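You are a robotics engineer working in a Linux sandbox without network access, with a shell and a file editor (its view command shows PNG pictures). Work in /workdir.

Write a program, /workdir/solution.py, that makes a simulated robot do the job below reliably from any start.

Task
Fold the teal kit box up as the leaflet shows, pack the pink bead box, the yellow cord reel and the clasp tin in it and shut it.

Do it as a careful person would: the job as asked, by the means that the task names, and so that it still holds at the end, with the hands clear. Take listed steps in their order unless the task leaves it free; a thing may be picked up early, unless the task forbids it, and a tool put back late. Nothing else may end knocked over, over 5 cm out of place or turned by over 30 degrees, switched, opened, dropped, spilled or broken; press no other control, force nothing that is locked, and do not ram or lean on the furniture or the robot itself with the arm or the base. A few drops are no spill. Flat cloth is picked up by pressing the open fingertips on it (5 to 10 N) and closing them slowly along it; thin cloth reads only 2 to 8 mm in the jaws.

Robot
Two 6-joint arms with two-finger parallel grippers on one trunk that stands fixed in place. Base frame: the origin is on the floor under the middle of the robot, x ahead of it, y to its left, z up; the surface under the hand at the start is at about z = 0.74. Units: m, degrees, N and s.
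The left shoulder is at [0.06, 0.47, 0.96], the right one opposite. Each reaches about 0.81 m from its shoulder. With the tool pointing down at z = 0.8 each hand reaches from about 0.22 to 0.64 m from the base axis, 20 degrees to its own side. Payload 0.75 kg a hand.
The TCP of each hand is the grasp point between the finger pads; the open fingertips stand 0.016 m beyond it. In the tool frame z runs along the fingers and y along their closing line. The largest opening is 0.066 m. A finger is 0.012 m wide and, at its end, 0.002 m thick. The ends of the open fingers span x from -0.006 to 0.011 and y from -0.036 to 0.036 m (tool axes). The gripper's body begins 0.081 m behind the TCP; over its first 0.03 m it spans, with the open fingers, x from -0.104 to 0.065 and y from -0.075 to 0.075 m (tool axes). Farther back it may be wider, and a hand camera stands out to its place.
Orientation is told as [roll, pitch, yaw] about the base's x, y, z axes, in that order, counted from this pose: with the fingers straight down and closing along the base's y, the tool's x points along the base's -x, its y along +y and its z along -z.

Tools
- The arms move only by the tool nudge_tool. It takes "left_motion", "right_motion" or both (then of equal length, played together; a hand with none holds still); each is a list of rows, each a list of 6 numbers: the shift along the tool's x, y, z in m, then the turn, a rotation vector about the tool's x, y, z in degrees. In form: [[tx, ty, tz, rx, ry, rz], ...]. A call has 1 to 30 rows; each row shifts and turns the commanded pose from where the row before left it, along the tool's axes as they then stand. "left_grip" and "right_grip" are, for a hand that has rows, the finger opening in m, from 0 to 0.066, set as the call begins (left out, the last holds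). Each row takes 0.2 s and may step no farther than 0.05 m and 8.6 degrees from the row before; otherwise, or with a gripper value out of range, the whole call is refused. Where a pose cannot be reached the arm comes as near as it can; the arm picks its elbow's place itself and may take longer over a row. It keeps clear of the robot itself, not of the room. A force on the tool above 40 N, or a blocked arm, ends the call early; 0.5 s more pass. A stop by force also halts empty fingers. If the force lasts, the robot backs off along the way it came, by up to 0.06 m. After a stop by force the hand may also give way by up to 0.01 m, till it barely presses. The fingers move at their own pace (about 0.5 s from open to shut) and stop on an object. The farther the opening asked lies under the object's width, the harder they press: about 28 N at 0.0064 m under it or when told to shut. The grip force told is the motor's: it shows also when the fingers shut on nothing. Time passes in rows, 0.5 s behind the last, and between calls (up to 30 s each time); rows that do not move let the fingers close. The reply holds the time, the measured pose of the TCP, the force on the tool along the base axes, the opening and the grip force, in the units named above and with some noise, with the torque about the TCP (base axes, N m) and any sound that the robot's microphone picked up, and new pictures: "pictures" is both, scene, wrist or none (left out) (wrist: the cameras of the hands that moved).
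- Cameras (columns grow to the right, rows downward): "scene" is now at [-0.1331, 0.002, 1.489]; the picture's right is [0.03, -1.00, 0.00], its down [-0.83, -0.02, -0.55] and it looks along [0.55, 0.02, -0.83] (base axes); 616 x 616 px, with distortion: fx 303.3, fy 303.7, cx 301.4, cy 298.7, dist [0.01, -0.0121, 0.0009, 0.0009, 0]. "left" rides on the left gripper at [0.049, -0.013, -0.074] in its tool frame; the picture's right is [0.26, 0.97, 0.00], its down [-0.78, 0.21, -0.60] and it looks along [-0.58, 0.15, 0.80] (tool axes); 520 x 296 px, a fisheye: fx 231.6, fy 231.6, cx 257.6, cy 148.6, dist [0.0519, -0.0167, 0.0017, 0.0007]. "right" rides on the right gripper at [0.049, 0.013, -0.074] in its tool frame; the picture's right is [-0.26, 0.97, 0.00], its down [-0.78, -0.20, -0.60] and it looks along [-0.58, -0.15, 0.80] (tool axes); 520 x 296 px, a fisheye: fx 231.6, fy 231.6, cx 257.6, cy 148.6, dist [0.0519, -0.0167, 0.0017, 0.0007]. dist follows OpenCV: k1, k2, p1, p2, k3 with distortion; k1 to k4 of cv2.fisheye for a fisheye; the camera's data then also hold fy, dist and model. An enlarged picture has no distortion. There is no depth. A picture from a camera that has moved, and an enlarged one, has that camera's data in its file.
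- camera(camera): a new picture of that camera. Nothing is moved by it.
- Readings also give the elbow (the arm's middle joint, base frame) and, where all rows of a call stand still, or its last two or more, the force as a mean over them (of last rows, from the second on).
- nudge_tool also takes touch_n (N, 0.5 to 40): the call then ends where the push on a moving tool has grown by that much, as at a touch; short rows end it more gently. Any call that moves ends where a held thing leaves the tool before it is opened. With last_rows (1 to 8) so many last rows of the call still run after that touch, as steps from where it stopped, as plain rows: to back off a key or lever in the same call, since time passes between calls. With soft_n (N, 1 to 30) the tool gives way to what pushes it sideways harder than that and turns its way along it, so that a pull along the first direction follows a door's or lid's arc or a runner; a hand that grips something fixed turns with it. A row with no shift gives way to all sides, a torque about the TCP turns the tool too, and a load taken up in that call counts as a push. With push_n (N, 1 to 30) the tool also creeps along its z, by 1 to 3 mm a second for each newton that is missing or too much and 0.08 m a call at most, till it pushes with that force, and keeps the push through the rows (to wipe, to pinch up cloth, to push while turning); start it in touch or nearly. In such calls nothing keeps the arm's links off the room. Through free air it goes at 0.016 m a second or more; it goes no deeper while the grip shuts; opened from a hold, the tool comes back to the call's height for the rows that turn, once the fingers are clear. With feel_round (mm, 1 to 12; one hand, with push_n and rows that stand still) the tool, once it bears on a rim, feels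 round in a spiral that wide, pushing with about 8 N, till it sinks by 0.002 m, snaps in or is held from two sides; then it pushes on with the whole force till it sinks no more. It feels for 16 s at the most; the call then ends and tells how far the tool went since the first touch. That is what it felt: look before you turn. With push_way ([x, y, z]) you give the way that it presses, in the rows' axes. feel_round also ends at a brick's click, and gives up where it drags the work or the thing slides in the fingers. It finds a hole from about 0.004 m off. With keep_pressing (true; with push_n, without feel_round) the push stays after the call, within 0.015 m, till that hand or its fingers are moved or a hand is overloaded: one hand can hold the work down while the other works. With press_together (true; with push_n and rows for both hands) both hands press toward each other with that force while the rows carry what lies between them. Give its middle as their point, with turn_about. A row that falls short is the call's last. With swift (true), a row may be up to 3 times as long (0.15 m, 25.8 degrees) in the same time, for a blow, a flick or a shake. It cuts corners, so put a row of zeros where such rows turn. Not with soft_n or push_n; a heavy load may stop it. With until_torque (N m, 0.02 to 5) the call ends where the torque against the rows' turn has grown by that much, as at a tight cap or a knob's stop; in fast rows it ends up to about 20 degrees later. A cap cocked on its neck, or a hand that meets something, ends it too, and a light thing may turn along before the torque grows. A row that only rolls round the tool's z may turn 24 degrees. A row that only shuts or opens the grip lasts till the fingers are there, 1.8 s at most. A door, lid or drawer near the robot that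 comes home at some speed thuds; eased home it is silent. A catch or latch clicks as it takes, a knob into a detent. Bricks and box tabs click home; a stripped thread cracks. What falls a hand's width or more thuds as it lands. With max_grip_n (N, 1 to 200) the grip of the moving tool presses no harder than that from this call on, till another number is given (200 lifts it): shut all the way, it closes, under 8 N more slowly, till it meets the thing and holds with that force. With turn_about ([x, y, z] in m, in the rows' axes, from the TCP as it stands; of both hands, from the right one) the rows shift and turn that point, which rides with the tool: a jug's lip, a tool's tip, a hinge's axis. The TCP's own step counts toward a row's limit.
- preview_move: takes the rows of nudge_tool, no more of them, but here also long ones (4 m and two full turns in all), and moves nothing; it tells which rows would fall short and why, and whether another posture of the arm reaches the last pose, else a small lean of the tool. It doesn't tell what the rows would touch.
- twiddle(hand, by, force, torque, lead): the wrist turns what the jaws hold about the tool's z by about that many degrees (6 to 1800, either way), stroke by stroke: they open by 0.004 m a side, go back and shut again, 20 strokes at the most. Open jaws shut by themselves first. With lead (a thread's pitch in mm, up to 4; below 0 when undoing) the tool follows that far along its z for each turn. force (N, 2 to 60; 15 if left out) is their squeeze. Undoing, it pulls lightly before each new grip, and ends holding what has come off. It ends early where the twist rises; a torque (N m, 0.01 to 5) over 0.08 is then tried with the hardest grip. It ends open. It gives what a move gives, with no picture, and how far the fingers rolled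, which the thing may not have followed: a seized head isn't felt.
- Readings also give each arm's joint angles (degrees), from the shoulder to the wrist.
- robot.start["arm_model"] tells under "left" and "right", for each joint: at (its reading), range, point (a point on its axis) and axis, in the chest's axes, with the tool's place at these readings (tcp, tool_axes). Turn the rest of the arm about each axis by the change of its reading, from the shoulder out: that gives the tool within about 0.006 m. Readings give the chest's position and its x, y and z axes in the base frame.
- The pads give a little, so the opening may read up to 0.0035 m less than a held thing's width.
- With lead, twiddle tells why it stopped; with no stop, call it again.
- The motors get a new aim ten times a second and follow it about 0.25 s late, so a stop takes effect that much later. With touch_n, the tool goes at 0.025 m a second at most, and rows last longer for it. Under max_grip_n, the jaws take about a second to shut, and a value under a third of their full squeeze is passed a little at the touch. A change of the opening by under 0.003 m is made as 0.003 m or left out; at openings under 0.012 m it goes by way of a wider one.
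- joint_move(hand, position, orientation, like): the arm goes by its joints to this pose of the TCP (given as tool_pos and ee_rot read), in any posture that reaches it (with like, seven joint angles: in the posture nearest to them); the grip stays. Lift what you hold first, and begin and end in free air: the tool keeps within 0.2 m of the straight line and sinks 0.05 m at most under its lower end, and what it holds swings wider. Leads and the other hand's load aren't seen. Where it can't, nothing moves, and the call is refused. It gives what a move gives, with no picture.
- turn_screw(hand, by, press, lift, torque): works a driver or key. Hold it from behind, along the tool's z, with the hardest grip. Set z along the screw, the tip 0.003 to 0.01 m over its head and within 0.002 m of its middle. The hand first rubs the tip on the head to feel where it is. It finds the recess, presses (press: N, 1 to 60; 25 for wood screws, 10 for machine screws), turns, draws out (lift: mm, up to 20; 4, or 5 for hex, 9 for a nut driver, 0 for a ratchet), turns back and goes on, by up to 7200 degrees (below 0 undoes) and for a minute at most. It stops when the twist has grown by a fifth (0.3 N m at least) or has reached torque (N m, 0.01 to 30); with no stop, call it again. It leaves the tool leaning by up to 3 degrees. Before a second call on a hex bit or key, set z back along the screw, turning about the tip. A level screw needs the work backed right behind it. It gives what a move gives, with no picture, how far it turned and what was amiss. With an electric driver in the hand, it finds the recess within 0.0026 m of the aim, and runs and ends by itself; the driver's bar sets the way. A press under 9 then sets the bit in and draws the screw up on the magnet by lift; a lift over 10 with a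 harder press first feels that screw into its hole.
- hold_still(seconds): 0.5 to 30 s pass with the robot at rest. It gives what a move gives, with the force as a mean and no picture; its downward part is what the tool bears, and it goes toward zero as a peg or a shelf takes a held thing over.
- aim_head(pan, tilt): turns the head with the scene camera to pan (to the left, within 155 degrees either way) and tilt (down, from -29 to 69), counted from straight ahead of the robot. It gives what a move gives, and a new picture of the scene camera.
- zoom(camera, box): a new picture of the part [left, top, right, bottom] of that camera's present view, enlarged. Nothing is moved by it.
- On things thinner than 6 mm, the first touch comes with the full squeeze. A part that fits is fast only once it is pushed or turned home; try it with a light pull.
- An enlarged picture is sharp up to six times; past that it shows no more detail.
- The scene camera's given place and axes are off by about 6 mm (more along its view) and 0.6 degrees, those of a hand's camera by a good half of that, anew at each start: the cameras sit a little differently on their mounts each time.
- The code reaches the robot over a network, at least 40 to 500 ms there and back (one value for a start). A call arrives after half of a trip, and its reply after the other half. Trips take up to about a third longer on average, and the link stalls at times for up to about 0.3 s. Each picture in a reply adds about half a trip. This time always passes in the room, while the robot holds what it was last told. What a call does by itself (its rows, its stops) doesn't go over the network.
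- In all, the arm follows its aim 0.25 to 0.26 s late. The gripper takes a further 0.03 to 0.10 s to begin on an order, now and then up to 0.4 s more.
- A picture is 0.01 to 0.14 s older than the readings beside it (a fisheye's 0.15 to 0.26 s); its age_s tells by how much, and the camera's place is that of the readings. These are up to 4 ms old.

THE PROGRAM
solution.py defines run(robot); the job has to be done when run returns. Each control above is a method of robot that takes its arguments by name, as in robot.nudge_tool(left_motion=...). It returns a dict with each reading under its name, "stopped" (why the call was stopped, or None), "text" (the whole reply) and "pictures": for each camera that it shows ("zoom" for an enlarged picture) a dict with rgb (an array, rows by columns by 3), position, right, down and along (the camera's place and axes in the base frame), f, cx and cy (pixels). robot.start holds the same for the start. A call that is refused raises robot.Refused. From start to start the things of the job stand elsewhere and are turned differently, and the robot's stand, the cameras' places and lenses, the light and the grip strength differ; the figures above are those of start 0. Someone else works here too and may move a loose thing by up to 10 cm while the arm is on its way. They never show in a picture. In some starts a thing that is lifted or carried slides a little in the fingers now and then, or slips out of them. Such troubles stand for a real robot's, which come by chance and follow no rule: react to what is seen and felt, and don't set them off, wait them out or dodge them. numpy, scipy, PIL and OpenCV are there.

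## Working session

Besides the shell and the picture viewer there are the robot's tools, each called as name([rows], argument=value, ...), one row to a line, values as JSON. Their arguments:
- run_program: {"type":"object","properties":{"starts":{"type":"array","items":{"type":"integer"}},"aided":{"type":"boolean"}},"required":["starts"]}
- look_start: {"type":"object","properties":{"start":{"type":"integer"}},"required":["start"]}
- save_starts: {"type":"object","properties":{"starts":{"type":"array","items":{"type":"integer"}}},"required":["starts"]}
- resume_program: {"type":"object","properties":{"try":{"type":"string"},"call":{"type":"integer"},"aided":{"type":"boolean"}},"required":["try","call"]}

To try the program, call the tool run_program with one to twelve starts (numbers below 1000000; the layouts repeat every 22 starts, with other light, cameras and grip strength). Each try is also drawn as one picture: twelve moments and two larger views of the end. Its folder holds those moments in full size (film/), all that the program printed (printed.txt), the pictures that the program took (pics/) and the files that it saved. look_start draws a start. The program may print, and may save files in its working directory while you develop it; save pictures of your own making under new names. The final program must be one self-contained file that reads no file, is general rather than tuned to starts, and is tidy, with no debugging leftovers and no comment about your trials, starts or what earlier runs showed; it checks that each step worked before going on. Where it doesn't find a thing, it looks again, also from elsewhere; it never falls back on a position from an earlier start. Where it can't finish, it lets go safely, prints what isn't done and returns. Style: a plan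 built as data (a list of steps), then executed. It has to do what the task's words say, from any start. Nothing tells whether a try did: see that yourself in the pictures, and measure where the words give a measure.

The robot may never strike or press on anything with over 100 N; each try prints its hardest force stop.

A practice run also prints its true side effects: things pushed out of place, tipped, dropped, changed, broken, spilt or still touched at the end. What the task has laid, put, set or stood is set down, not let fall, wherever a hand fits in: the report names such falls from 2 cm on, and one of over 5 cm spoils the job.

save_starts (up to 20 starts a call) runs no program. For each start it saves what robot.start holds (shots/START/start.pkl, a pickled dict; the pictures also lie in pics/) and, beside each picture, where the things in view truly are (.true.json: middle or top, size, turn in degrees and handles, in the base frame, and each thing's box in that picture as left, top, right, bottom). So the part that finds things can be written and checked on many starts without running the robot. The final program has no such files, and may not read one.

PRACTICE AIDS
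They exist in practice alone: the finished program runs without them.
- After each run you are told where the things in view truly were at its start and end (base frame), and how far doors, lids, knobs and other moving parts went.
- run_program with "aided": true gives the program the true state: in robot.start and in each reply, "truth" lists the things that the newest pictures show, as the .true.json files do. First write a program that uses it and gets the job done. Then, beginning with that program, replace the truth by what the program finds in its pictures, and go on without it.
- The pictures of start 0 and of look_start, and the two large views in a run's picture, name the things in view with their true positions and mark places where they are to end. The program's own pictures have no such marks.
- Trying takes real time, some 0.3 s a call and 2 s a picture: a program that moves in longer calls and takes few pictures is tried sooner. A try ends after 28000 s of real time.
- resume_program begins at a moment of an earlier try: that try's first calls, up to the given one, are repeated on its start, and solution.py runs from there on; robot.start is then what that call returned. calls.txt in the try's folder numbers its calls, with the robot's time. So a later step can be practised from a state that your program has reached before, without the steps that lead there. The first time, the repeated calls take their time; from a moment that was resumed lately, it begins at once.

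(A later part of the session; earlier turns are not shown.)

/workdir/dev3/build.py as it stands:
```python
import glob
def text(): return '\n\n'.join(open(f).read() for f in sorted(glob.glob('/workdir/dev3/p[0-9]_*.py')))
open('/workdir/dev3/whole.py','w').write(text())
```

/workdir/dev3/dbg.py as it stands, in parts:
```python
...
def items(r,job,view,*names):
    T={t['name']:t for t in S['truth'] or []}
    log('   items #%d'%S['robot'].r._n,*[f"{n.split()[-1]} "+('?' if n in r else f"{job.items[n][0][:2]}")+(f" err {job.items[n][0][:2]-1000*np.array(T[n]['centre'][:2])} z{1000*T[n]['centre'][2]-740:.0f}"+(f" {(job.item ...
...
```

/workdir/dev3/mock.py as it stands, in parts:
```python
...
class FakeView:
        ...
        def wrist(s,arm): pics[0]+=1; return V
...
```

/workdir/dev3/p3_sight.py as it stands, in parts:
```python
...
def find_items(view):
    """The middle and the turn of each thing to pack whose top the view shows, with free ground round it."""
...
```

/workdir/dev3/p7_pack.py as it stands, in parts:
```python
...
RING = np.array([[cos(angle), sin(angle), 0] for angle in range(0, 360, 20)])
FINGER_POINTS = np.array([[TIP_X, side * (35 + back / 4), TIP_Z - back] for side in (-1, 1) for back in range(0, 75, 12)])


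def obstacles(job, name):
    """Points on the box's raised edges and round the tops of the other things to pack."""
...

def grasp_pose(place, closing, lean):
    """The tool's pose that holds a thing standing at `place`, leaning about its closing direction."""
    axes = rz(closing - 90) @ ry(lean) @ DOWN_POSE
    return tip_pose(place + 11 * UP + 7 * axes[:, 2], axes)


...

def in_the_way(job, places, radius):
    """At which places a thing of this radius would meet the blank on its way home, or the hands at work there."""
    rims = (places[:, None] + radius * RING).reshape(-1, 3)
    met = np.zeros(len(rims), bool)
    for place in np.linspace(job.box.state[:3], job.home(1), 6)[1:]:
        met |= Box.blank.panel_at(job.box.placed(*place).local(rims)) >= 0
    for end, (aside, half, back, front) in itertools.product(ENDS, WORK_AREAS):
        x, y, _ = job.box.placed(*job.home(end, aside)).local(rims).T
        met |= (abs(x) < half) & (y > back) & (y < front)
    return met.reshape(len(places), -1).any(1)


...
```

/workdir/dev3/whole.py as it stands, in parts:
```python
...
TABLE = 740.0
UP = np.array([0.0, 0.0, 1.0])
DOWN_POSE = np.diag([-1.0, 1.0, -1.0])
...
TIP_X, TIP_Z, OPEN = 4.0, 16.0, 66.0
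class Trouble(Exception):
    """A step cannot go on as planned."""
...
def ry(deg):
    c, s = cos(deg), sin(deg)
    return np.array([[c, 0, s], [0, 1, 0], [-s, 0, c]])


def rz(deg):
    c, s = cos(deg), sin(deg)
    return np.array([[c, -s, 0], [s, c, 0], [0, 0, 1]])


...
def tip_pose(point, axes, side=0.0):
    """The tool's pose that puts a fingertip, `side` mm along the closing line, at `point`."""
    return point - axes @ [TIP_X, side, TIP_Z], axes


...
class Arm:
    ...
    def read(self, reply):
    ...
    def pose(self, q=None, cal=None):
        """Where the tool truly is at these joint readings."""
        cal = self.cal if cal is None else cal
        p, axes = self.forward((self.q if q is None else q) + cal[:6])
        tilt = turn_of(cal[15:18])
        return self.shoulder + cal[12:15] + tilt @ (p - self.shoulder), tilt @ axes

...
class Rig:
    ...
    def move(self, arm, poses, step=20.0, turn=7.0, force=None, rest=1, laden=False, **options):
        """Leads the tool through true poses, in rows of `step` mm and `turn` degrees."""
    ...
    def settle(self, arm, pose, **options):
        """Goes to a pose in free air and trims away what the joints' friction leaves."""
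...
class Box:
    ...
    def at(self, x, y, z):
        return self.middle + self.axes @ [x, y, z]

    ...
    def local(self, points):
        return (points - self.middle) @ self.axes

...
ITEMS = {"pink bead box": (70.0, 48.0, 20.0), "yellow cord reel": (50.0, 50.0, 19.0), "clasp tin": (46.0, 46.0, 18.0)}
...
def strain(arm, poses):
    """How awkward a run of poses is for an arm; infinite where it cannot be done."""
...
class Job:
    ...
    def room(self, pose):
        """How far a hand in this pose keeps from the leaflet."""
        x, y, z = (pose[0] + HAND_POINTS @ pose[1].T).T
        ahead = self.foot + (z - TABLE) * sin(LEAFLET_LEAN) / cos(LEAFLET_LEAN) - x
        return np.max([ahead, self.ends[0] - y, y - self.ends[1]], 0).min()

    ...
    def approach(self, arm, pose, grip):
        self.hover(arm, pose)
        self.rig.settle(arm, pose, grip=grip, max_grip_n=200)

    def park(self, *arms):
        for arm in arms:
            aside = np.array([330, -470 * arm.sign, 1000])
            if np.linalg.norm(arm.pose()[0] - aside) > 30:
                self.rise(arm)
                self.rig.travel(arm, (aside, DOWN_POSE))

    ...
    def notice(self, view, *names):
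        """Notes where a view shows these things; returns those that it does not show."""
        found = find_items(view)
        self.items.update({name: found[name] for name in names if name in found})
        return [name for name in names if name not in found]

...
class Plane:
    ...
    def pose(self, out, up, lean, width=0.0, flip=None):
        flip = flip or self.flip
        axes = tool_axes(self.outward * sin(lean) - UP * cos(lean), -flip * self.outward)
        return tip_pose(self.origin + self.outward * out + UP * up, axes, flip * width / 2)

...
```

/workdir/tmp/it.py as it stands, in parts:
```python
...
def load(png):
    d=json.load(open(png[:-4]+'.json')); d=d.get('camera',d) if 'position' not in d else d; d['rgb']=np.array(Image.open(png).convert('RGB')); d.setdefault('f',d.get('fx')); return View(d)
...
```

```bash
cd /workdir && python3 - <<'E'
p='dev3/p7_pack.py'; s=open(p).read()
s=s.replace('''FINGER_POINTS = np.array([[TIP_X, side * (35 + back / 4), TIP_Z - back] for side in (-1, 1) for back in range(0, 75, 12)])
''','''LIFTS = np.arange(14.0, 200, 8)
''')
a=s.index('def grasp_pose'); b=s.index('def in_the_way')
s=s[:a]+'''def clearance(points, pose, opening=OPEN):
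    """How far the nearest of these points lies outside the hand."""
    x, y, z = np.moveaxis((points - pose[0]) @ pose[1], -1, 0)
    back, beside = TIP_Z - z, abs(y) - opening / 2
    fingers = np.max([abs(x - TIP_X) - 5 - back / 3, -beside, beside - 2 - back / 3, -back], 0)
    body = np.max([x - 65, -105 - x, abs(y) - 78, 88 - back], 0)
    return np.minimum(fingers, body).min(-1, initial=99)


def grasp_pose(place, closing, lean, back=0):
    """The tool's pose that holds a thing standing at `place`, leaning about its closing direction."""
    axes = rz(closing - 90) @ ry(lean) @ DOWN_POSE
    return tip_pose(place + 11 * UP + (7 - back) * axes[:, 2], axes)


def carrying(job, name, points, closing, lean, goal, goal_closing):
    """The tool's poses from taking a thing to setting it down, nowhere higher than these points demand."""
    place, (length, width, _) = job.items[name][0], ITEMS[name]
    twist = (goal_closing - closing + 180) % 360 - 180
    poses, lifts = [], []
    for part in np.linspace(0, 1, int(np.linalg.norm(goal - place) / 25 + abs(twist) / 20) + 2):
        spot = place + part * (goal - place)
        poses.append(grasp_pose(spot, closing + part * twist, lean))
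        under = points[np.linalg.norm((points - spot)[:, :2], axis=1) < 0.6 * length + 14, 2].max(initial=0)
        free = (clearance(points - LIFTS[:, None, None] * UP, poses[-1], width) > 10) & (spot[2] + LIFTS > under + 14)
        lifts.append(LIFTS[~free].max(initial=6) + 8)
    way = [(spot + lift * UP, axes) for (spot, axes), lift in zip(poses, ndimage.maximum_filter1d(lifts, 3))]
    return poses[:1] + way + poses[-1:]


def best_way(job, name, goals):
    """The arm, closing direction, lean and goal that suit best. A goal is (place, closing directions or None, cost)."""
    (place, turn), points, (length, width, _) = job.items[name], obstacles(job, name), ITEMS[name]
    closings = np.arange(0, 360, 20) if length == width else turn + np.array([90, 270])
    grasps, best = [], (np.inf, None)
    for arm, closing, lean in itertools.product(job.arms, closings, (0, 10, -10, 20, -20, 28, -28, 36, -36)):
        poses = [grasp_pose(place, closing, lean, back) for back in (0, 35, 70)]
        effort = strain(arm, poses)
        if effort < np.inf and job.room(poses[0]) > 12:
            gap = min(clearance(points, pose) for pose in poses)
            effort += 6 * abs(lean) + 40 * max(0, 12 - gap) + 4 * max(0, 45 - job.room(poses[0]))
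            grasps.append((effort, arm, closing, lean))
    for effort, arm, closing, lean in sorted(grasps, key=lambda grasp: grasp[0]):
        for goal, goal_closings, cost in goals:
            for goal_closing in goal_closings or closing + np.array([0, 40, -40]):
                finish = grasp_pose(goal, goal_closing, lean)
                total = effort + cost + 40 * max(0, 5 - clearance(points, finish, width + 8))
                if total + max(0, strain(arm, [finish]) - 100) < best[0]:
                    poses = carrying(job, name, points, closing, lean, goal, goal_closing)
                    total += max(0, strain(arm, poses) - 100)
                    if total < best[0] and min(job.room(pose) for pose in poses) > 12:
                        best = total, (arm, closing, lean, goal, goal_closing)
    if not best[1]:
        raise Trouble(f"no arm can take the {name} where it has to go")
    return best[1]


def move_item(job, name, goals):
    """Looks at a thing from close by till it is sure of its place, then carries it to the best of the goals."""
    length, width, _ = ITEMS[name]
    for _ in range(4):
        arm, closing, lean, goal, goal_closing = best_way(job, name, goals)
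        place, turn = job.items[name]
        job.park(*(other for other in job.arms if other is not arm))
        job.approach(arm, grasp_pose(place, closing, lean, 65), OPEN)
        if job.notice(job.eyes.wrist(arm), name):
            job.find_items(name)
            continue
        twist = (job.items[name][1] - turn + 90) % 180 - 90 if length > width else 0
        if np.linalg.norm(job.items[name][0] - place) < 15 and abs(twist) < 15:
            break
    else:
        raise Trouble(f"the {name} does not stay where it is seen")
    start, *way, finish = carrying(job, name, obstacles(job, name), closing + twist, lean, goal, goal_closing)
    job.rig.settle(arm, grasp_pose(job.items[name][0], closing + twist, lean, 28))
    job.rig.move(arm, [start], step=6)
    if arm.pose()[0][2] > start[0][2] + 6:
        raise Trouble(f"a finger landed on the {name}")
    job.rig.move(arm, [start], rest=5, grip=0, max_grip_n=16)
    job.laden = arm
    for poses, step in ((way, 15), ([(finish[0] + 12 * UP, finish[1])], 12), ([finish], 4)):
        if not width - 9 < arm.opening < width + 9:
            raise Trouble(f"the {name} is not in the fingers")
        job.rig.move(arm, poses, step=step, turn=5, laden=True)
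    job.laden = None
    job.rig.move(arm, [finish], rest=3, grip=arm.opening + 10)
    job.rig.move(arm, way[-1:], step=10, rest=0)
    job.find_items(name)


'''+s[b:]
open(p,'w').write(s)
E
python3 dev3/build.py; cat dev3/mock.py
```

```text
"""dry run without the simulator: kinematics only, ideal box"""
import sys,pickle,time,traceback; sys.path.insert(0,'/workdir/dev3')
import whole as W
from whole import *
np.set_printoptions(precision=0,suppress=True,linewidth=200)
LAY=pickle.load(open('/workdir/tmp/layouts.pkl','rb'))
def seg(a,b,n=6): return np.linspace(a,b,n)
BODY=np.vstack([seg([-40,-78,-74],[-40,78,-74]),seg([25,-78,-74],[25,78,-74]),seg([-40,-78,-109],[-40,78,-109]),seg([25,-78,-109],[25,78,-109]),[[65,-20,-72],[65,20,-72],[65,0,-92]],seg([-105,-25,-99],[-105,25,-99],3),seg([-105,-25,-144],[-105,25,-144],3),seg([-70,0,-99],[-70,0,-144],2),seg([0,0,-110],[0,0,-230])])
class Robot:
    class Refused(Exception): pass
    def __init__(s,n):
        s.start=pickle.load(open(f'/workdir/shots/{n}/start.pkl','rb')); s.A={h:Arm(h) for h in('left','right')}; s.calls=0; s.rows=0; s.worst={}; s.step=''; s.held=None; s.job=None
        for a in s.A.values(): a.read(s.start); a.cmd=a.forward(a.q); a.w=66
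    def note(s,k,v):
        if v<s.worst.get(k,(1e9,))[0]: s.worst[k]=(round(v),s.step+':%d'%[f.lineno for f in traceback.extract_stack() if 'whole' in f.filename][0])
    def pts(s,a):
        p,R=a.forward(a.q); f=np.array([[4,sd*(a.w/2+b*.3),16-b] for sd in(1,-1) for b in range(0,80,15)]); _,_,P=a.chain(a.q)
        h=p+np.vstack([BODY,f])@R.T; up=UP*max(0,TABLE+2-h[len(BODY):,2].min()); return h+up,seg(P[2],P[3],8)+up
    def check(s,a,travel):
        (h1,f1),(h2,f2)=[s.pts(b) for b in s.A.values()]; d=lambda x,y:np.linalg.norm(x[:,None]-y,axis=2).min()
        s.note('hands'+' shut'*('shut' in s.step),min(d(h1,h2),d(h1,f2)-30,d(f1,h2)-30,d(f1,f2)-60)); J=s.job
        if J and J.near:
            s.note('leaflet'+'T'*travel,J.room(a.forward(a.q))); h=s.pts(a)[0]
            s.note('body z',h[:len(BODY),2].min()-TABLE)
            if travel and 'measure' not in s.step:
                o=np.vstack([seg(p,q,10) for ol in J.box.outlines() for p,q in zip(ol,np.roll(ol,1,0))]); s.note('boxT',d(h,o))
            if travel: s.note('zT',h[:,2].min()-TABLE)
            s.note('platform',min([p[0] for p in h if p[2]<840]+[999]))
    def actual(s,a,q): return q-SLACK-SAG*a.torques(q,UP,(0,0,-140.))
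    def reply(s):
        r={'stopped':None,'text':'click','t':s.calls}; s.calls+=1
        for h,a in s.A.items():
            p,R=a.forward(a.q); r.update({h+'_tool_pos':list(p/1000),h+'_ee_rot':list(Rotation.from_matrix(R@DOWN_POSE).as_euler('xyz',degrees=True)),h+'_joint angles':list(np.insert(a.q,2,0)),h+'_wrist_force':[0,0,12.],h+'_opening':a.w/1000})
        return r
    def joint_move(s,hand,position,orientation,like):
        a=s.A[hand]; q=np.delete(like,2); a.cmd=a.forward(q)
        for a.q in np.linspace(a.q,s.actual(a,q),10): s.check(a,True)
        return s.reply()
    def nudge_tool(s,**k):
        h='left' if 'left_motion' in k else 'right'; a=s.A[h]
        if h+'_grip' in k: a.w=max(1000*k[h+'_grip'],s.held or 0)
        for r in k[h+'_motion']:
            assert np.linalg.norm(r[:3])<=.05 and np.linalg.norm(r[3:])<=8.6; s.rows+=1
            a.cmd=(a.cmd[0]+a.cmd[1]@r[:3]*1000,a.cmd[1]@turn_of(r[3:])); a.q=s.actual(a,a.inverse(a.cmd)); s.check(a,False)
        return s.reply()
    def hold_still(s,seconds): return s.reply()
class FakeView:
    def from_above(s,h):
        n,f,e=s.B; x,y=GROUND[...,0],GROUND[...,1]; t=(x>n)&(x<n+480)&(y>-620)&(y<560)&~((x>f)&(y>e[0])&(y<e[1]))
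        for c,_ in s.I.values(): t&=np.hypot(x-c[0],y-c[1])>35
        return {'table':t,'teal':t&False}
def go(n,verbose=False,jitter=None):
    L=LAY[n]; rb=Robot(n); T={}; I={k:(v[0].copy(),v[1]) for k,v in L['items'].items()}; V=FakeView(); near,foot,ends=L['bounds']; mid=np.mean(ends); V.B=(near,foot,(min(ends[0],mid-150),max(ends[1],min(mid+150,170)))); V.I=I; pics=[0]; moves=[]
    if jitter is not None:
        for k in I: I[k]=(I[k][0]+np.r_[jitter.uniform(-60,60,2),0],jitter.uniform(0,180))
    class Eyes(W.RealEyes):
        def __init__(s,rig):
            rb.aim_head=lambda **k:rb.start; super().__init__(rig)
        def table(s): pics[0]+=1; return V
        def wrist(s,arm): pics[0]+=1; return V
        def find_box(s,box,view,turns): pics[0]+=1; return (box if box.state[0] else box.placed(*L['box'])),V
        def calibrate(s,box,scene,shots): return box,np.ones(5)
        def track(s,box,moved,arm=None): pics[0]+=1+bool(arm); return box.folded({k:T.get(k,0) for k in moved})
    W.Eyes=Eyes; W.table_bounds=lambda v:V.B; W.find_items=lambda v:dict(I)
    def wrap(name,after):
        f=ORIG.setdefault(name,getattr(W,name))
        def g(*a):
            r=f(*a); after(*a); return r
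        setattr(W,name,g)
    def st(job,plane,length,angle,*k):
        p=cur[2][0]; seq={'w':[0,13,34,70,88],'s':[0,8,24,37,68,80],'f':[0,11,31,57,72],'i':[0,6,17]}['i' if 'inner' in p else p.split()[-1][0]]; T[p]=min([v for v in seq if v>angle+1]+[99])
    wrap('stroke',st); wrap('press_side',lambda j,a,k:T.update({'far side':88})); wrap('fold_ear',lambda j,a,e:T.update({e:87})); wrap('brace',lambda *a:0); wrap('lift_front',lambda *a:0); wrap('lock_front',lambda j:T.update({'front wall':89.5,'inner wall':96})); wrap('lift_by_wing',lambda j:0)
    def pre(name,upd):
        f=ORIG.setdefault(name,getattr(W,name))
        def g(*a): T.update(upd); return f(*a)
        setattr(W,name,g)
    pre('brace',{'near side':92}); pre('lift_front',{'front wall':46,'inner wall':15}); pre('lift_by_wing',{'back wall':11})
    wrap('stand_lid_up',lambda j,p:T.update({'back wall':88,'lid':92} if 'shut' in cur[0] else {'back wall':33}))
    f0=ORIG.setdefault('move_item',W.move_item)
    def mv(job,name,goals):
        rb.held=ITEMS[name][1]-2; t=time.time(); bw=best_way(job,name,goals); moves.append(f'{name.split()[-1]} {bw[0].name[0]} lean {bw[2]} {job.items[name][0][:2]}->{bw[3][:2]} {time.time()-t:.1f}s')
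        W.find_items=lambda v:dict(job.items); f0(job,name,goals); I[name]=job.items[name]; W.find_items=lambda v:dict(I); rb.held=None
    W.move_item=mv
    job=rb.job=W.Job(rb)
    for cur in W.PLAN:
        rb.step=cur[0]
        try: cur[1](job,*cur[2])
        except Trouble as e:
            print(n,'TROUBLE',cur[0],e,[(f.name,f.lineno) for f in traceback.extract_tb(e.__traceback__)][1:]); break
    print(n,'calls',rb.calls,'rows',rb.rows,'pics',pics[0],' '.join(f"{k}={v[0]}({v[1][-14:]})" for k,v in sorted(rb.worst.items())))
    if verbose: print('   ','; '.join(moves))
ORIG={}; W.RealEyes=W.Eyes
if __name__=='__main__':
    for n in map(int,sys.argv[1:]): go(n,True)
```

```bash
cd /workdir && python3 - <<'E'
p='dev3/mock.py'; s=open(p).read()
s=s.replace("W.find_items=lambda v:dict(job.items); f0(job,name,goals); I[name]=job.items[name]; W.find_items=lambda v:dict(I); rb.held=None","W.find_items=lambda v:dict(job.items); f0(job,name,goals); I[name]=job.items[name]=(bw[3],bw[4]-90); W.find_items=lambda v:dict(I); rb.held=None")
s=s.replace("moves.append(f'{name.split()[-1]} {bw[0].name[0]} lean {bw[2]} {job.items[name][0][:2]}->{bw[3][:2]} {time.time()-t:.1f}s')","pts=obstacles(job,name); cw=carrying(job,name,pts,*bw[1:]); moves.append(f'{name.split()[-1]} {bw[0].name[0]} lean {bw[2]} {job.items[name][0][:2]}->{bw[3][:2]} gaps {clearance(pts,cw[0]):.0f}/{clearance(pts,cw[-1],ITEMS[name][1]+8):.0f} h{max(p[0][2] for p in cw)-cw[0][0][2]:.0f} {time.time()-t:.1f}s')")
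open(p,'w').write(s)
E
(python3 dev3/mock.py 0 1 2 3 4 5 6 7 8 9 10 > tmp/m1.txt 2>&1 &  python3 dev3/mock.py 11 12 13 14 15 16 17 18 19 20 21 > tmp/m2.txt 2>&1; wait); cat tmp/m1.txt tmp/m2.txt | grep -v calls | cut -c1-420
```

```text
    box l lean 0 [323. 322.]->[340. 456.] gaps 85/73 h14 0.1s; reel l lean 0 [531. 311.]->[596. 376.] gaps 99/99 h14 0.4s; box l lean 0 [340. 456.]->[363.  77.] gaps 99/7 h73 0.0s; reel l lean -10 [596. 376.]->[426.  28.] gaps 99/12 h73 0.2s; tin r lean 0 [ 506. -431.]->[362.   5.] gaps 99/10 h184 0.1s
    box l lean 0 [333. 405.]->[372. 488.] gaps 99/99 h14 0.1s; tin r lean 0 [ 389. -368.]->[ 404. -456.] gaps 99/99 h14 0.5s; box l lean 0 [372. 488.]->[363. -23.] gaps 99/11 h184 0.0s; reel l lean -20 [632. 269.]->[426. -72.] gaps 42/11 h96 0.1s; tin r lean 10 [ 404. -456.]->[362. -95.] gaps 99/6 h73 0.2s
    box l lean 0 [360. 435.]->[420. 504.] gaps 99/99 h14 0.0s; tin r lean 0 [ 365. -405.]->[ 404. -488.] gaps 99/99 h14 0.4s; box l lean 0 [420. 504.]->[363.  77.] gaps 99/7 h73 0.0s; reel l lean -28 [619. 251.]->[426.  28.] gaps 90/2 h73 0.2s; tin r lean 0 [ 404. -488.]->[362.   5.] gaps 99/10 h184 0.1s
    box l lean 0 [340. 351.]->[340. 456.] gaps 73/73 h14 0.1s; tin r lean 0 [ 387. -326.]->[ 500. -360.] gaps 99/99 h14 0.4s; box l lean 0 [340. 456.]->[363.  77.] gaps 73/7 h73 0.0s; reel l lean -10 [490. 353.]->[426.  28.] gaps 99/12 h73 0.2s; tin r lean 0 [ 500. -360.]->[362.   5.] gaps 69/10 h184 0.1s
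    box l lean 0 [539. 351.]->[532. 440.] gaps 73/58 h14 0.1s; tin r lean 0 [ 463. -356.]->[ 500. -440.] gaps 99/99 h14 0.5s; box l lean 0 [532. 440.]->[363.  77.] gaps 53/7 h73 0.0s; reel l lean 0 [405. 453.]->[426.  28.] gaps 99/3 h73 0.2s; tin r lean 0 [ 500. -440.]->[362.   5.] gaps 99/10 h184 0.1s
    box l lean 0 [437. 188.]->[516. 392.] gaps 73/28 h38 0.1s; reel l lean 0 [560. 310.]->[612. 392.] gaps 18/45 h38 0.4s; box l lean 0 [516. 392.]->[371.  77.] gaps 60/7 h73 0.0s; reel l lean -10 [612. 392.]->[434.  28.] gaps 99/12 h73 0.1s; tin r lean 0 [ 508. -548.]->[370.   5.] gaps 99/10 h184 0.1s
    tin r lean 0 [ 500. -320.]->[ 516. -408.] gaps 99/99 h14 0.4s; box l lean 0 [641. 409.]->[378.  77.] gaps 80/7 h73 0.0s; reel l lean -20 [652. 222.]->[441.  28.] gaps 74/13 h73 0.1s; tin r lean 0 [ 516. -408.]->[377.   5.] gaps 99/10 h184 0.1s
    box l lean 0 [445. 300.]->[516. 376.] gaps 99/77 h14 0.1s; box l lean 0 [516. 376.]->[363.  77.] gaps 77/7 h73 0.0s; reel l lean -28 [688. 299.]->[426.  28.] gaps 99/2 h73 0.1s; tin r lean 0 [ 388. -459.]->[362.   5.] gaps 99/10 h184 0.2s
    box l lean 0 [488. 357.]->[548. 424.] gaps 99/78 h14 0.1s; box l lean 0 [548. 424.]->[371.  77.] gaps 78/7 h73 0.0s; reel l lean -20 [666. 228.]->[434.  28.] gaps 74/13 h73 0.1s; tin r lean 0 [ 611. -292.]->[370.   5.] gaps 49/10 h160 0.1s
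9 TROUBLE pack the yellow cord reel no arm can take the yellow cord reel where it has to go [('pack', 1449), ('mv', 81), ('best_way', 1362)]
    box l lean 0 [442. 380.]->[532. 376.] gaps 76/32 h14 0.1s; tin r lean 0 [ 415. -223.]->[ 500. -360.] gaps 99/99 h14 0.5s; box l lean 10 [532. 376.]->[363.  77.] gaps 25/13 h73 0.0s
    box l lean 0 [426. 381.]->[516. 376.] gaps 73/59 h14 0.1s; reel l lean 0 [558. 289.]->[612. 360.] gaps 19/47 h14 0.4s; box l lean 0 [516. 376.]->[363.  77.] gaps 39/7 h73 0.0s; reel l lean -10 [612. 360.]->[426.  28.] gaps 99/12 h73 0.2s; tin r lean 0 [ 536. -460.]->[362.   5.] gaps 99/10 h184 0.2s
    box l lean 0 [443. 270.]->[516. 392.] gaps 63/33 h14 0.1s; reel l lean 0 [578. 316.]->[612. 408.] gaps 39/56 h14 0.4s; box l lean 0 [516. 392.]->[363.  77.] gaps 28/7 h73 0.0s; reel l lean -10 [612. 408.]->[426.  28.] gaps 99/12 h73 0.2s; tin r lean 0 [ 495. -449.]->[362.   5.] gaps 99/10 h184 0.1s
    box l lean 0 [558. 284.]->[564. 376.] gaps 99/99 h14 0.1s; reel l lean 0 [307. 268.]->[340. 456.] gaps 99/99 h14 0.5s; box l lean 0 [564. 376.]->[363.  77.] gaps 99/7 h73 0.0s; reel l lean 0 [340. 456.]->[426.  28.] gaps 99/3 h73 0.2s; tin r lean 0 [ 390. -469.]->[362.   5.] gaps 99/10 h184 0.2s
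    box l lean 0 [323. 427.]->[388. 488.] gaps 99/99 h14 0.1s; box l lean 0 [388. 488.]->[363.  77.] gaps 99/7 h73 0.0s; reel l lean -20 [602. 328.]->[426.  28.] gaps 99/13 h73 0.3s; tin r lean 0 [ 599. -318.]->[362.   5.] gaps 46/10 h160 0.1s
    box l lean 0 [471. 276.]->[564. 376.] gaps 49/24 h14 0.1s; reel l lean 0 [478. 402.]->[452. 488.] gaps 40/72 h14 0.5s; box l lean 0 [564. 376.]->[379.  77.] gaps 73/7 h73 0.0s; reel l lean -10 [452. 488.]->[442.  28.] gaps 99/12 h73 0.2s; tin r lean 0 [ 425. -452.]->[378.   5.] gaps 99/10 h184 0.1s
    box l lean 0 [309. 324.]->[340. 456.] gaps 73/73 h14 0.1s; reel l lean 0 [504. 325.]->[564. 392.] gaps 85/99 h14 0.4s; tin r lean 0 [ 445. -310.]->[ 516. -376.] gaps 99/99 h14 0.5s; box l lean 0 [340. 456.]->[363.  77.] gaps 73/7 h73 0.0s; reel l lean -10 [564. 392.]->[426.  28.] gaps 99/12 h73 0.2s; tin r lean 0 [ 516. -376.]->[362.   5.] gaps 87/10 h184 0.1s
    tin r lean 0 [ 382. -336.]->[ 388. -456.] gaps 99/99 h14 0.4s; box l lean 0 [551. 524.]->[369.  77.] gaps 73/7 h73 0.0s; reel l lean -10 [632. 421.]->[432.  28.] gaps 99/12 h73 0.1s; tin r lean 0 [ 388. -456.]->[368.   5.] gaps 99/10 h184 0.1s
    box l lean -10 [556. 135.]->[612. 328.] gaps 60/53 h14 0.0s; reel l lean 0 [486. 297.]->[532. 376.] gaps 48/43 h14 0.4s; box l lean 0 [612. 328.]->[363.  77.] gaps 45/7 h73 0.0s; reel l lean -10 [532. 376.]->[426.  28.] gaps 99/12 h73 0.2s; tin r lean 0 [ 529. -469.]->[362.   5.] gaps 99/10 h184 0.2s
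    box l lean 0 [335. 373.]->[372. 456.] gaps 73/73 h14 0.1s; reel l lean 0 [504. 323.]->[532. 408.] gaps 72/72 h14 0.4s; tin r lean 0 [ 455. -309.]->[ 516. -376.] gaps 99/99 h14 0.5s; box l lean 0 [372. 456.]->[363.  77.] gaps 73/7 h73 0.0s; reel l lean -10 [532. 408.]->[426.  28.] gaps 99/12 h73 0.2s; tin r lean 0 [ 516. -376.]->[362.   5.] gaps 87/10 h184 0.1s
    box l lean 0 [469. 272.]->[500. 376.] gaps 42/83 h14 0.1s; reel l lean 0 [544. 190.]->[596. 280.] gaps 72/54 h14 0.2s; tin r lean 0 [ 366. -345.]->[ 372. -456.] gaps 99/99 h14 0.5s; box l lean 0 [500. 376.]->[338.  77.] gaps 64/7 h73 0.0s; reel l lean -20 [596. 280.]->[401.  28.] gaps 99/13 h73 0.7s; tin r lean 0 [ 372. -456.]->[337.   5.] gaps 99/10 h184 0.2s
    box l lean 0 [312. 377.]->[356. 456.] gaps 99/99 h14 0.0s; box l lean 0 [356. 456.]->[363.  77.] gaps 99/7 h73 0.0s; reel l lean -10 [618. 348.]->[426.  28.] gaps 99/12 h73 0.2s; tin r lean 0 [ 494. -376.]->[362.   5.] gaps 83/10 h184 0.2s
    reel l lean 0 [371. 412.]->[420. 488.] gaps 72/55 h14 0.5s; tin r lean 0 [ 588. -313.]->[ 580. -408.] gaps 99/99 h14 0.4s; box l lean 0 [506. 445.]->[375.  77.] gaps 25/7 h73 0.0s; reel l lean 0 [420. 488.]->[438.  28.] gaps 99/3 h73 0.2s; tin r lean 0 [ 580. -408.]->[374.   5.] gaps 99/10 h184 0.1s
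```

```bash
cd /workdir && grep -h calls tmp/m1.txt tmp/m2.txt | cut -c1-250 | head -8; python3 -c "
import pickle,numpy as np
np.set_printoptions(precision=0,suppress=True)
L=pickle.load(open('tmp/layouts.pkl','rb'))
for n in range(22): print(n,L[n]['box'],[(k.split()[-1],v[0][:2]) for k,v in L[n]['items'].items()],np.hstack(L[n]['bounds']))" | sed 's/array//g; s/np.float64//g' | cut -c1-200
```

```text
0 calls 667 rows 2141 pics 151 body z=16(k wall up:1243) boxT=24(r wing up:1016) hands=27(k wall up:1239) hands shut=91(t the lid:1277) leaflet=54(cord reel:1449) leafletT=94(r side up:1016) platform=187(r side up:1015) zT=44(r wing up:1016)
1 calls 668 rows 2137 pics 151 body z=16(k wall up:1243) boxT=24(r wing up:1016) hands=27(k wall up:1239) hands shut=91(t the lid:1277) leaflet=14(cord reel:1449) leafletT=53(cord reel:1449) platform=187(r side up:1015) zT=44(r wing up:1016)
2 calls 667 rows 2120 pics 151 body z=16(k wall up:1243) boxT=24(r wing up:1016) hands=27(k wall up:1239) hands shut=91(t the lid:1277) leaflet=15(cord reel:1449) leafletT=48(r side up:1016) platform=187(r side up:1015) zT=44(r wing up:1016)
3 calls 667 rows 2123 pics 151 body z=16(k wall up:1243) boxT=24(r wing up:1016) hands=27(k wall up:1239) hands shut=91(t the lid:1277) leaflet=75(r side up:1015) leafletT=106(r side up:1016) platform=187(r side up:1015) zT=44(r wing up:1016)
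4 calls 667 rows 2140 pics 151 body z=16(k wall up:1243) boxT=24(r wing up:1016) hands=27(k wall up:1239) hands shut=91(t the lid:1277) leaflet=63(work area:1429) leafletT=77(work area:1429) platform=187(r side up:1015) zT=44(r wing up:1016)
5 calls 669 rows 2172 pics 151 body z=16(k wall up:1243) boxT=24(r wing up:1016) hands=27(k wall up:1239) hands shut=91(t the lid:1277) leaflet=107(r side up:1015) leafletT=128( the blank:891) platform=195(r side up:1015) zT=44(r wing up:1016)
6 calls 650 rows 2064 pics 148 body z=16(k wall up:1243) boxT=24(r wing up:1016) hands=27(k wall up:1239) hands shut=91(t the lid:1277) leaflet=29(cord reel:1449) leafletT=82(cord reel:1449) platform=202(r side up:1015) zT=44(r wing up:1016)
7 calls 651 rows 2081 pics 148 body z=16(k wall up:1243) boxT=24(r wing up:1016) hands=27(k wall up:1239) hands shut=91(t the lid:1277) leaflet=13(cord reel:1449) leafletT=69(cord reel:1449) platform=187(r side up:1015) zT=44(r wing up:1016)
0 [(422.0), (70.0), -30.0] [('box', ([323., 322.])), ('reel', ([531., 311.])), ('tin', ([ 506., -431.]))] [256. 624. -12. 134.]
1 [(351.0), (-28.0), -192.0] [('box', ([333., 405.])), ('reel', ([632., 269.])), ('tin', ([ 389., -368.]))] [ 236.  598. -138.  170.]
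2 [(380.0), (95.0), -3.0] [('box', ([360., 435.])), ('reel', ([619., 251.])), ('tin', ([ 365., -405.]))] [246. 578.   0. 154.]
3 [(427.0), (72.0), -20.0] [('box', ([340., 351.])), ('reel', ([490., 353.])), ('tin', ([ 387., -326.]))] [ 268.  636. -204.  232.]
4 [(429.0), (93.0), -23.0] [('box', ([539., 351.])), ('reel', ([405., 453.])), ('tin', ([ 463., -356.]))] [262. 630.  36. 274.]
5 [(446.0), (-91.0), -354.0] [('box', ([437., 188.])), ('reel', ([560., 310.])), ('tin', ([ 508., -548.]))] [ 300.  676. -244.  -12.]
6 [(462.0), (85.0), -350.0] [('box', ([641., 409.])), ('reel', ([652., 222.])), ('tin', ([ 500., -320.]))] [307. 680.   4. 134.]
7 [(493.0), (36.0), -359.0] [('box', ([445., 300.])), ('reel', ([688., 299.])), ('tin', ([ 388., -459.]))] [ 292.  666. -140.  234.]
8 [(446.0), (62.0), 0.0] [('box', ([488., 357.])), ('reel', ([666., 228.])), ('tin', ([ 611., -292.]))] [ 300.  672. -136.  156.]
9 [(358.0), (136.0), -20.0] [('box', ([442., 380.])), ('reel', ([628., 377.])), ('tin', ([ 415., -223.]))] [226. 582. 100. 308.]
10 [(410.0), (66.0), -355.0] [('box', ([426., 381.])), ('reel', ([558., 289.])), ('tin', ([ 536., -460.]))] [254. 618.   4. 180.]
11 [(420.0), (0.0), -349.0] [('box', ([443., 270.])), ('reel', ([578., 316.])), ('tin', ([ 495., -449.]))] [256. 636. -22. 144.]
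12 [(396.0), (-41.0), -5.0] [('box', ([558., 284.])), ('reel', ([307., 268.])), ('tin', ([ 390., -469.]))] [ 224.  562. -376.   50.]
13 [(414.0), (115.0), -6.0] [('box', ([323., 427.])), ('reel', ([602., 328.])), ('tin', ([ 599., -318.]))] [252. 614. -30. 254.]
14 [(460.0), (3.0), -356.0] [('box', ([471., 276.])), ('reel', ([478., 402.])), ('tin', ([ 425., -452.]))] [308. 680. -22. 170.]
15 [(404.0), (73.0), -17.0] [('box', ([309., 324.])), ('reel', ([504., 325.])), ('tin', ([ 445., -310.]))] [ 236.  592. -274.  168.]
16 [(452.0), (176.0), -15.0] [('box', ([551., 524.])), ('reel', ([632., 421.])), ('tin', ([ 382., -336.]))] [298. 662.  18. 302.]
17 [(412.0), (-98.0), -5.0] [('box', ([556., 135.])), ('reel', ([486., 297.])), ('tin', ([ 529., -469.]))] [ 260.  638. -356.   78.]
18 [(399.0), (90.0), -343.0] [('box', ([335., 373.])), ('reel', ([504., 323.])), ('tin', ([ 455., -309.]))] [268. 640. -52. 294.]
19 [(316.0), (27.0), -32.0] [('box', ([469., 272.])), ('reel', ([544., 190.])), ('tin', ([ 366., -345.]))] [ 212.  518. -306.  120.]
20 [(459.0), (112.0), -1.0] [('box', ([312., 377.])), ('reel', ([618., 348.])), ('tin', ([ 494., -376.]))] [ 258.  624. -326.  110.]
21 [(459.0), (131.0), -11.0] [('box', ([506., 445.])), ('reel', ([371., 412.])), ('tin', ([ 588., -313.]))] [304. 672.  66. 216.]
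```

```bash
cd /workdir && python3 - <<'E'
p='dev3/p7_pack.py'; s=open(p).read()
a=s.index('def carrying'); b=s.index('def move_item')
s=s[:a]+'''def route(name, points, corners, closing, lean, goal_closing):
    """The tool's poses that carry a thing along these corners, nowhere higher than the points demand."""
    length, width, _ = ITEMS[name]
    twist = (goal_closing - closing + 180) % 360 - 180
    spots = [spot for a, b in zip(corners, corners[1:])
             for spot in np.linspace(a, b, int(np.linalg.norm(b - a) / 25 + 2))[:-1]] + corners[-1:]
    poses, lifts = [], []
    for spot, part in zip(spots, np.linspace(0, 1, len(spots))):
        poses.append(grasp_pose(spot, closing + part * twist, lean))
        under = points[np.linalg.norm((points - spot)[:, :2], axis=1) < 0.6 * length + 14, 2].max(initial=0)
        free = (clearance(points - LIFTS[:, None, None] * UP, poses[-1], width) > 10) & (spot[2] + LIFTS > under + 14)
        lifts.append(LIFTS[~free].max(initial=6) + 8)
    way = [(spot + lift * UP, axes) for (spot, axes), lift in zip(poses, ndimage.maximum_filter1d(lifts, 3))]
    return poses[:1] + way + poses[-1:]


def carrying(job, name, arm, closing, lean, goal, goal_closing):
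    """The cost and the poses of the best way to the goal: straight, round the leaflet, or round the raised lid."""
    place, points, best = job.items[name][0], obstacles(job, name), (np.inf, None)
    detours = [[], [np.array([goal[0], place[1], TABLE])]]
    if job.box["back wall"] > 15 and job.box.local(place)[1] < -150:
        detours.append([job.box.at(130, y, 0) for y in (-335, -110) if y > job.box.local(place)[1]])
    for detour in detours:
        poses = route(name, points, [place, *detour, goal], closing, lean, goal_closing)
        cost = max(0, strain(arm, poses) - 100) + sum(1 + (pose[0][2] - poses[0][0][2]) ** 2 / 1200 for pose in poses)
        if cost < best[0] and min(job.room(pose) for pose in poses) > 12:
            best = cost, poses
    return best


def best_way(job, name, goals):
    """The arm, closing direction, lean and goal that suit best. A goal is (place, closing directions or None, cost)."""
    (place, turn), points, (length, width, _) = job.items[name], obstacles(job, name), ITEMS[name]
    closings = np.arange(0, 360, 20) if length == width else turn + np.array([90, 270])
    options = []
    for arm, closing, lean in itertools.product(job.arms, closings, (0, 10, -10, 20, -20, 28, -28, 36, -36)):
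        poses = [grasp_pose(place, closing, lean, back) for back in (0, 35, 70)]
        effort = strain(arm, poses) + 6 * abs(lean) + 4 * max(0, 45 - job.room(poses[0]))
        if effort == np.inf or job.room(poses[0]) < 12:
            continue
        effort += 40 * max(0, 12 - min(clearance(points, pose) for pose in poses))
        for goal, goal_closings, cost in goals:
            for goal_closing in goal_closings or [closing]:
                finish = grasp_pose(goal, goal_closing, lean)
                cost_there = max(0, strain(arm, [finish]) - 100) + 40 * max(0, 5 - clearance(points, finish, width + 8))
                options.append((effort + cost + cost_there, (arm, closing, lean, goal, goal_closing)))
    feasible = []
    for cost, way in sorted((option for option in options if option[0] < np.inf), key=lambda option: option[0])[:80]:
        total = cost + carrying(job, name, *way)[0]
        feasible += [(total, way)] * int(total < np.inf)
        if len(feasible) == 12:
            break
    if not feasible:
        raise Trouble(f"no arm can take the {name} where it has to go")
    return min(feasible, key=lambda option: option[0])[1]


'''+s[b:]
s=s.replace('''    start, *way, finish = carrying(job, name, obstacles(job, name), closing + twist, lean, goal, goal_closing)
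''','''    _, poses = carrying(job, name, arm, closing + twist, lean, goal, goal_closing)
    if not poses:
        raise Trouble(f"the {name} lies just out of reach")
    start, *way, finish = poses
''')
open(p,'w').write(s)
p='dev3/mock.py'; s=open(p).read()
s=s.replace("cw=carrying(job,name,pts,*bw[1:])","cw=carrying(job,name,*bw)[1]").replace("{job.items[name][0][:2]}->{bw[3][:2]} gaps","gaps").replace("    if verbose: print('   ','; '.join(moves))","    if verbose: print(n,'  ','; '.join(moves))")
open(p,'w').write(s)
E
python3 dev3/build.py; cat > dev3/mockall.sh <<'E'
cd /workdir; (OMP_NUM_THREADS=1 python3 dev3/mock.py 0 1 2 3 4 5 6 7 8 9 10 > tmp/m1.txt 2>&1 &  OMP_NUM_THREADS=1 python3 dev3/mock.py 11 12 13 14 15 16 17 18 19 20 21 > tmp/m2.txt 2>&1; wait); cat tmp/m1.txt tmp/m2.txt > tmp/m.txt
E
time bash dev3/mockall.sh; grep -v calls tmp/m.txt | sed 's/lean //g; s/gaps //g' | cut -c1-220
```

```text
0    box l 0 85/99 h14 0.1s; reel l 0 99/99 h14 0.3s; box l 0 99/7 h73 0.3s; reel l -10 99/12 h73 0.4s; tin r -10 99/5 h118 0.6s
1    box l 0 99/99 h14 0.1s; tin r 0 99/99 h14 0.2s; box l 0 99/11 h184 0.6s; reel l -20 42/11 h94 0.5s; tin r 10 99/6 h73 0.4s
2    box l 0 99/99 h14 0.1s; tin r 0 99/99 h14 0.2s; box l 0 99/7 h73 0.4s; reel l -20 90/13 h72 0.3s; tin r -10 99/5 h110 0.6s
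3    box l 0 73/73 h14 0.1s; tin r 0 99/99 h14 0.3s; box l 0 73/7 h73 0.2s; reel l -10 99/12 h73 0.5s; tin r -10 69/5 h118 0.6s
4    box l 0 73/58 h14 0.1s; tin r 0 99/99 h14 0.3s; box l 0 53/7 h73 0.3s; reel l 0 99/3 h73 0.5s; tin r -10 99/5 h118 0.7s
5    box l 0 73/28 h38 0.1s; reel l 0 18/45 h38 0.2s; box l 0 60/7 h73 0.3s; reel l -10 99/12 h73 0.5s; tin r -10 99/5 h110 0.7s
6    tin r 0 99/99 h14 0.3s; box l 0 80/7 h73 0.1s; reel l -20 74/13 h73 0.3s; tin r -10 99/5 h110 0.6s
7    box l 0 99/77 h14 0.1s; box l 0 77/7 h73 0.3s; reel l -20 99/13 h72 0.4s; tin r 0 99/10 h184 0.7s
8    box l 0 99/78 h14 0.1s; box l 0 78/7 h73 0.3s; reel l -20 74/13 h73 0.3s; tin r 0 49/10 h160 0.6s
9    box l 0 76/32 h14 0.1s; tin r 0 99/99 h14 0.3s; box l 10 25/13 h73 0.3s; reel l -20 99/13 h73 0.4s; tin r -10 69/5 h118 0.6s
10    box l 0 73/59 h14 0.1s; reel l 0 19/47 h14 0.2s; box l 0 39/7 h73 0.3s; reel l -10 99/12 h73 0.4s; tin r -10 99/5 h102 0.7s
11    box l 0 63/33 h14 0.1s; reel l 0 39/56 h14 0.2s; box l 0 28/7 h73 0.3s; reel l -10 99/12 h73 0.4s; tin r -10 99/5 h110 0.6s
12    box l 0 99/99 h14 0.1s; reel l 0 99/99 h14 0.3s; box l 0 99/7 h73 0.3s; reel l 0 99/3 h73 0.5s; tin r 0 99/10 h184 0.6s
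13    box l 0 99/99 h14 0.1s; box l 0 99/7 h73 0.3s; reel l -10 99/12 h73 0.4s; tin r -10 43/5 h118 0.5s
14    box l 0 49/24 h14 0.1s; reel l 0 40/72 h14 0.3s; box l 0 73/7 h73 0.3s; reel l -10 99/12 h73 0.5s; tin r -10 99/5 h110 0.7s
15    box l 0 73/73 h14 0.1s; reel l 0 85/99 h14 0.3s; tin r 0 99/99 h14 0.3s; box l 0 73/7 h73 0.3s; reel l -10 99/12 h73 0.5s; tin r -10 87/5 h118 0.6s
16    tin r 0 99/99 h14 0.3s; box l 0 73/7 h73 0.4s; reel l -10 99/12 h73 0.5s; tin r 0 99/10 h184 0.7s
17    box l -10 60/53 h14 0.1s; reel l 0 48/43 h14 0.3s; box l 0 45/7 h73 0.2s; reel l -10 99/12 h73 0.5s; tin r -10 99/5 h110 0.7s
18    box l 0 73/73 h14 0.1s; reel l 0 72/72 h14 0.3s; tin r 0 99/99 h14 0.3s; box l 0 73/7 h73 0.3s; reel l -10 99/12 h73 0.5s; tin r -10 87/5 h110 0.6s
19    box l 0 42/83 h14 0.1s; reel l 0 72/54 h14 0.2s; tin r 0 99/99 h14 0.3s; box l 0 64/7 h73 0.3s; reel l -10 86/12 h72 0.4s; tin r 0 99/10 h184 0.7s
20    box l 0 99/99 h14 0.1s; box l 0 99/7 h73 0.4s; reel l -10 99/12 h73 0.4s; tin r -10 83/5 h118 0.6s
21    reel l 0 72/55 h14 0.3s; tin r 0 99/99 h14 0.2s; box l 0 25/7 h73 0.3s; reel l 0 99/3 h73 0.5s; tin r -10 99/5 h118 0.7s
real	1m36.022s
user	3m5.320s
sys	0m0.537s
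```

resume_program(try="066_start8", call=692, aided=true)

```text
start 8: the program ran to its end; ended at 1426 s after 98 calls; force stops 0; side effects: none; picture: runs/068_start8/film.png
truly, at the start (base frame, m): teal kit box middle [0.446, 0.062, 0.741], turned 180.0 degrees; pink bead box middle [0.488, 0.357, 0.75], turned -105.0 degrees; teal kit box inside top [0.446, 0.06, 0.743], turned 180.0 degrees; yellow cord reel middle [0.666, 0.228, 0.75], turned 134.0 degrees; clasp tin middle [0.611, -0.292, 0.749], turned 34.0 degrees; teal kit box right lid wing middle [0.344, -0.163, 0.741], turned to 0.0 degrees (shut 90.0, open 0.0); teal kit box right back ear middle [0.333, -0.051, 0.741], turned to 0.0 degrees (shut 90.0, open 0.0); teal kit box lid middle [0.446, -0.16, 0.741], turned to 0.0 degrees (shut 90.0, open 0.0); teal kit box back wall middle [0.446, -0.052, 0.741], turned to -0.0 degrees (shut 90.0, open 0.0); teal kit box right front ear middle [0.333, 0.174, 0.741], turned to -0.0 degrees (shut 90.0, open 0.0); teal kit box wall top middle [0.446, 0.205, 0.741], turned to -0.0 degrees (shut 90.0, open 0.0); teal kit box inner wall middle [0.446, 0.234, 0.741], turned to -0.0 degrees (shut 90.0, open 0.0); teal kit box front wall middle [0.446, 0.175, 0.741], turned to -0.0 degrees (shut 90.0, open 0.0); teal kit box lid flap middle [0.446, -0.263, 0.741], turned to 0.0 degrees (shut 90.0, open 0.0); teal kit box right side middle [0.333, 0.062, 0.741], turned to -0.0 degrees (shut 90.0, open 0.0); teal kit box left lid wing middle [0.549, -0.163, 0.741], turned to 0.0 degrees (shut 90.0, open 0.0)
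truly, at the end (base frame, m): teal kit box middle [0.405, 0.065, 0.741], turned -178.0 degrees; pink bead box middle [0.376, 0.089, 0.753], turned -43.0 degrees; teal kit box inside top [0.405, 0.064, 0.743], turned -178.0 degrees; yellow cord reel middle [0.441, 0.044, 0.753], turned 101.0 degrees; clasp tin middle [0.381, 0.022, 0.752], turned 106.0 degrees; teal kit box wall top middle [0.402, 0.149, 0.795], turned to 82.1 degrees (shut 90.0, open 0.0); teal kit box front wall middle [0.402, 0.152, 0.768], turned to 89.5 degrees (shut 90.0, open 0.0); teal kit box inner wall middle [0.402, 0.145, 0.769], turned to 97.0 degrees (shut 90.0, open 0.0); teal kit box lid middle [0.409, -0.05, 0.863], turned to 44.2 degrees (shut 90.0, open 0.0)
truly, parts that move: teal kit box right lid wing turns from 90 (shut) to 0 (open) degrees: 0 at the start, 0 to 90.8 on the way, 90.7 at the end; teal kit box right back ear turns from 90 (shut) to 0 (open) degrees: 0 at the start, 0 to 90.1 on the way, 88 at the end; teal kit box lid turns from 90 (shut) to 0 (open) degrees: 0 at the start, -0.8 to 77.8 on the way, 44.2 at the end; teal kit box back wall turns from 90 (shut) to 0 (open) degrees: -0 at the start, -0 to 90.5 on the way, 59.4 at the end; teal kit box right front ear turns from 90 (shut) to 0 (open) degrees: -0 at the start, -0 to 89.6 on the way, 89.6 at the end; teal kit box wall top turns from 90 (shut) to 0 (open) degrees: -0 at the start, -0 to 82.1 on the way, 82.1 at the end; teal kit box inner wall turns from 90 (shut) to 0 (open) degrees: -0 at the start, -0 to 97.1 on the way, 97 at the end; teal kit box front wall turns from 90 (shut) to 0 (open) degrees: -0 at the start, -0 to 89.5 on the way, 89.5 at the end
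```

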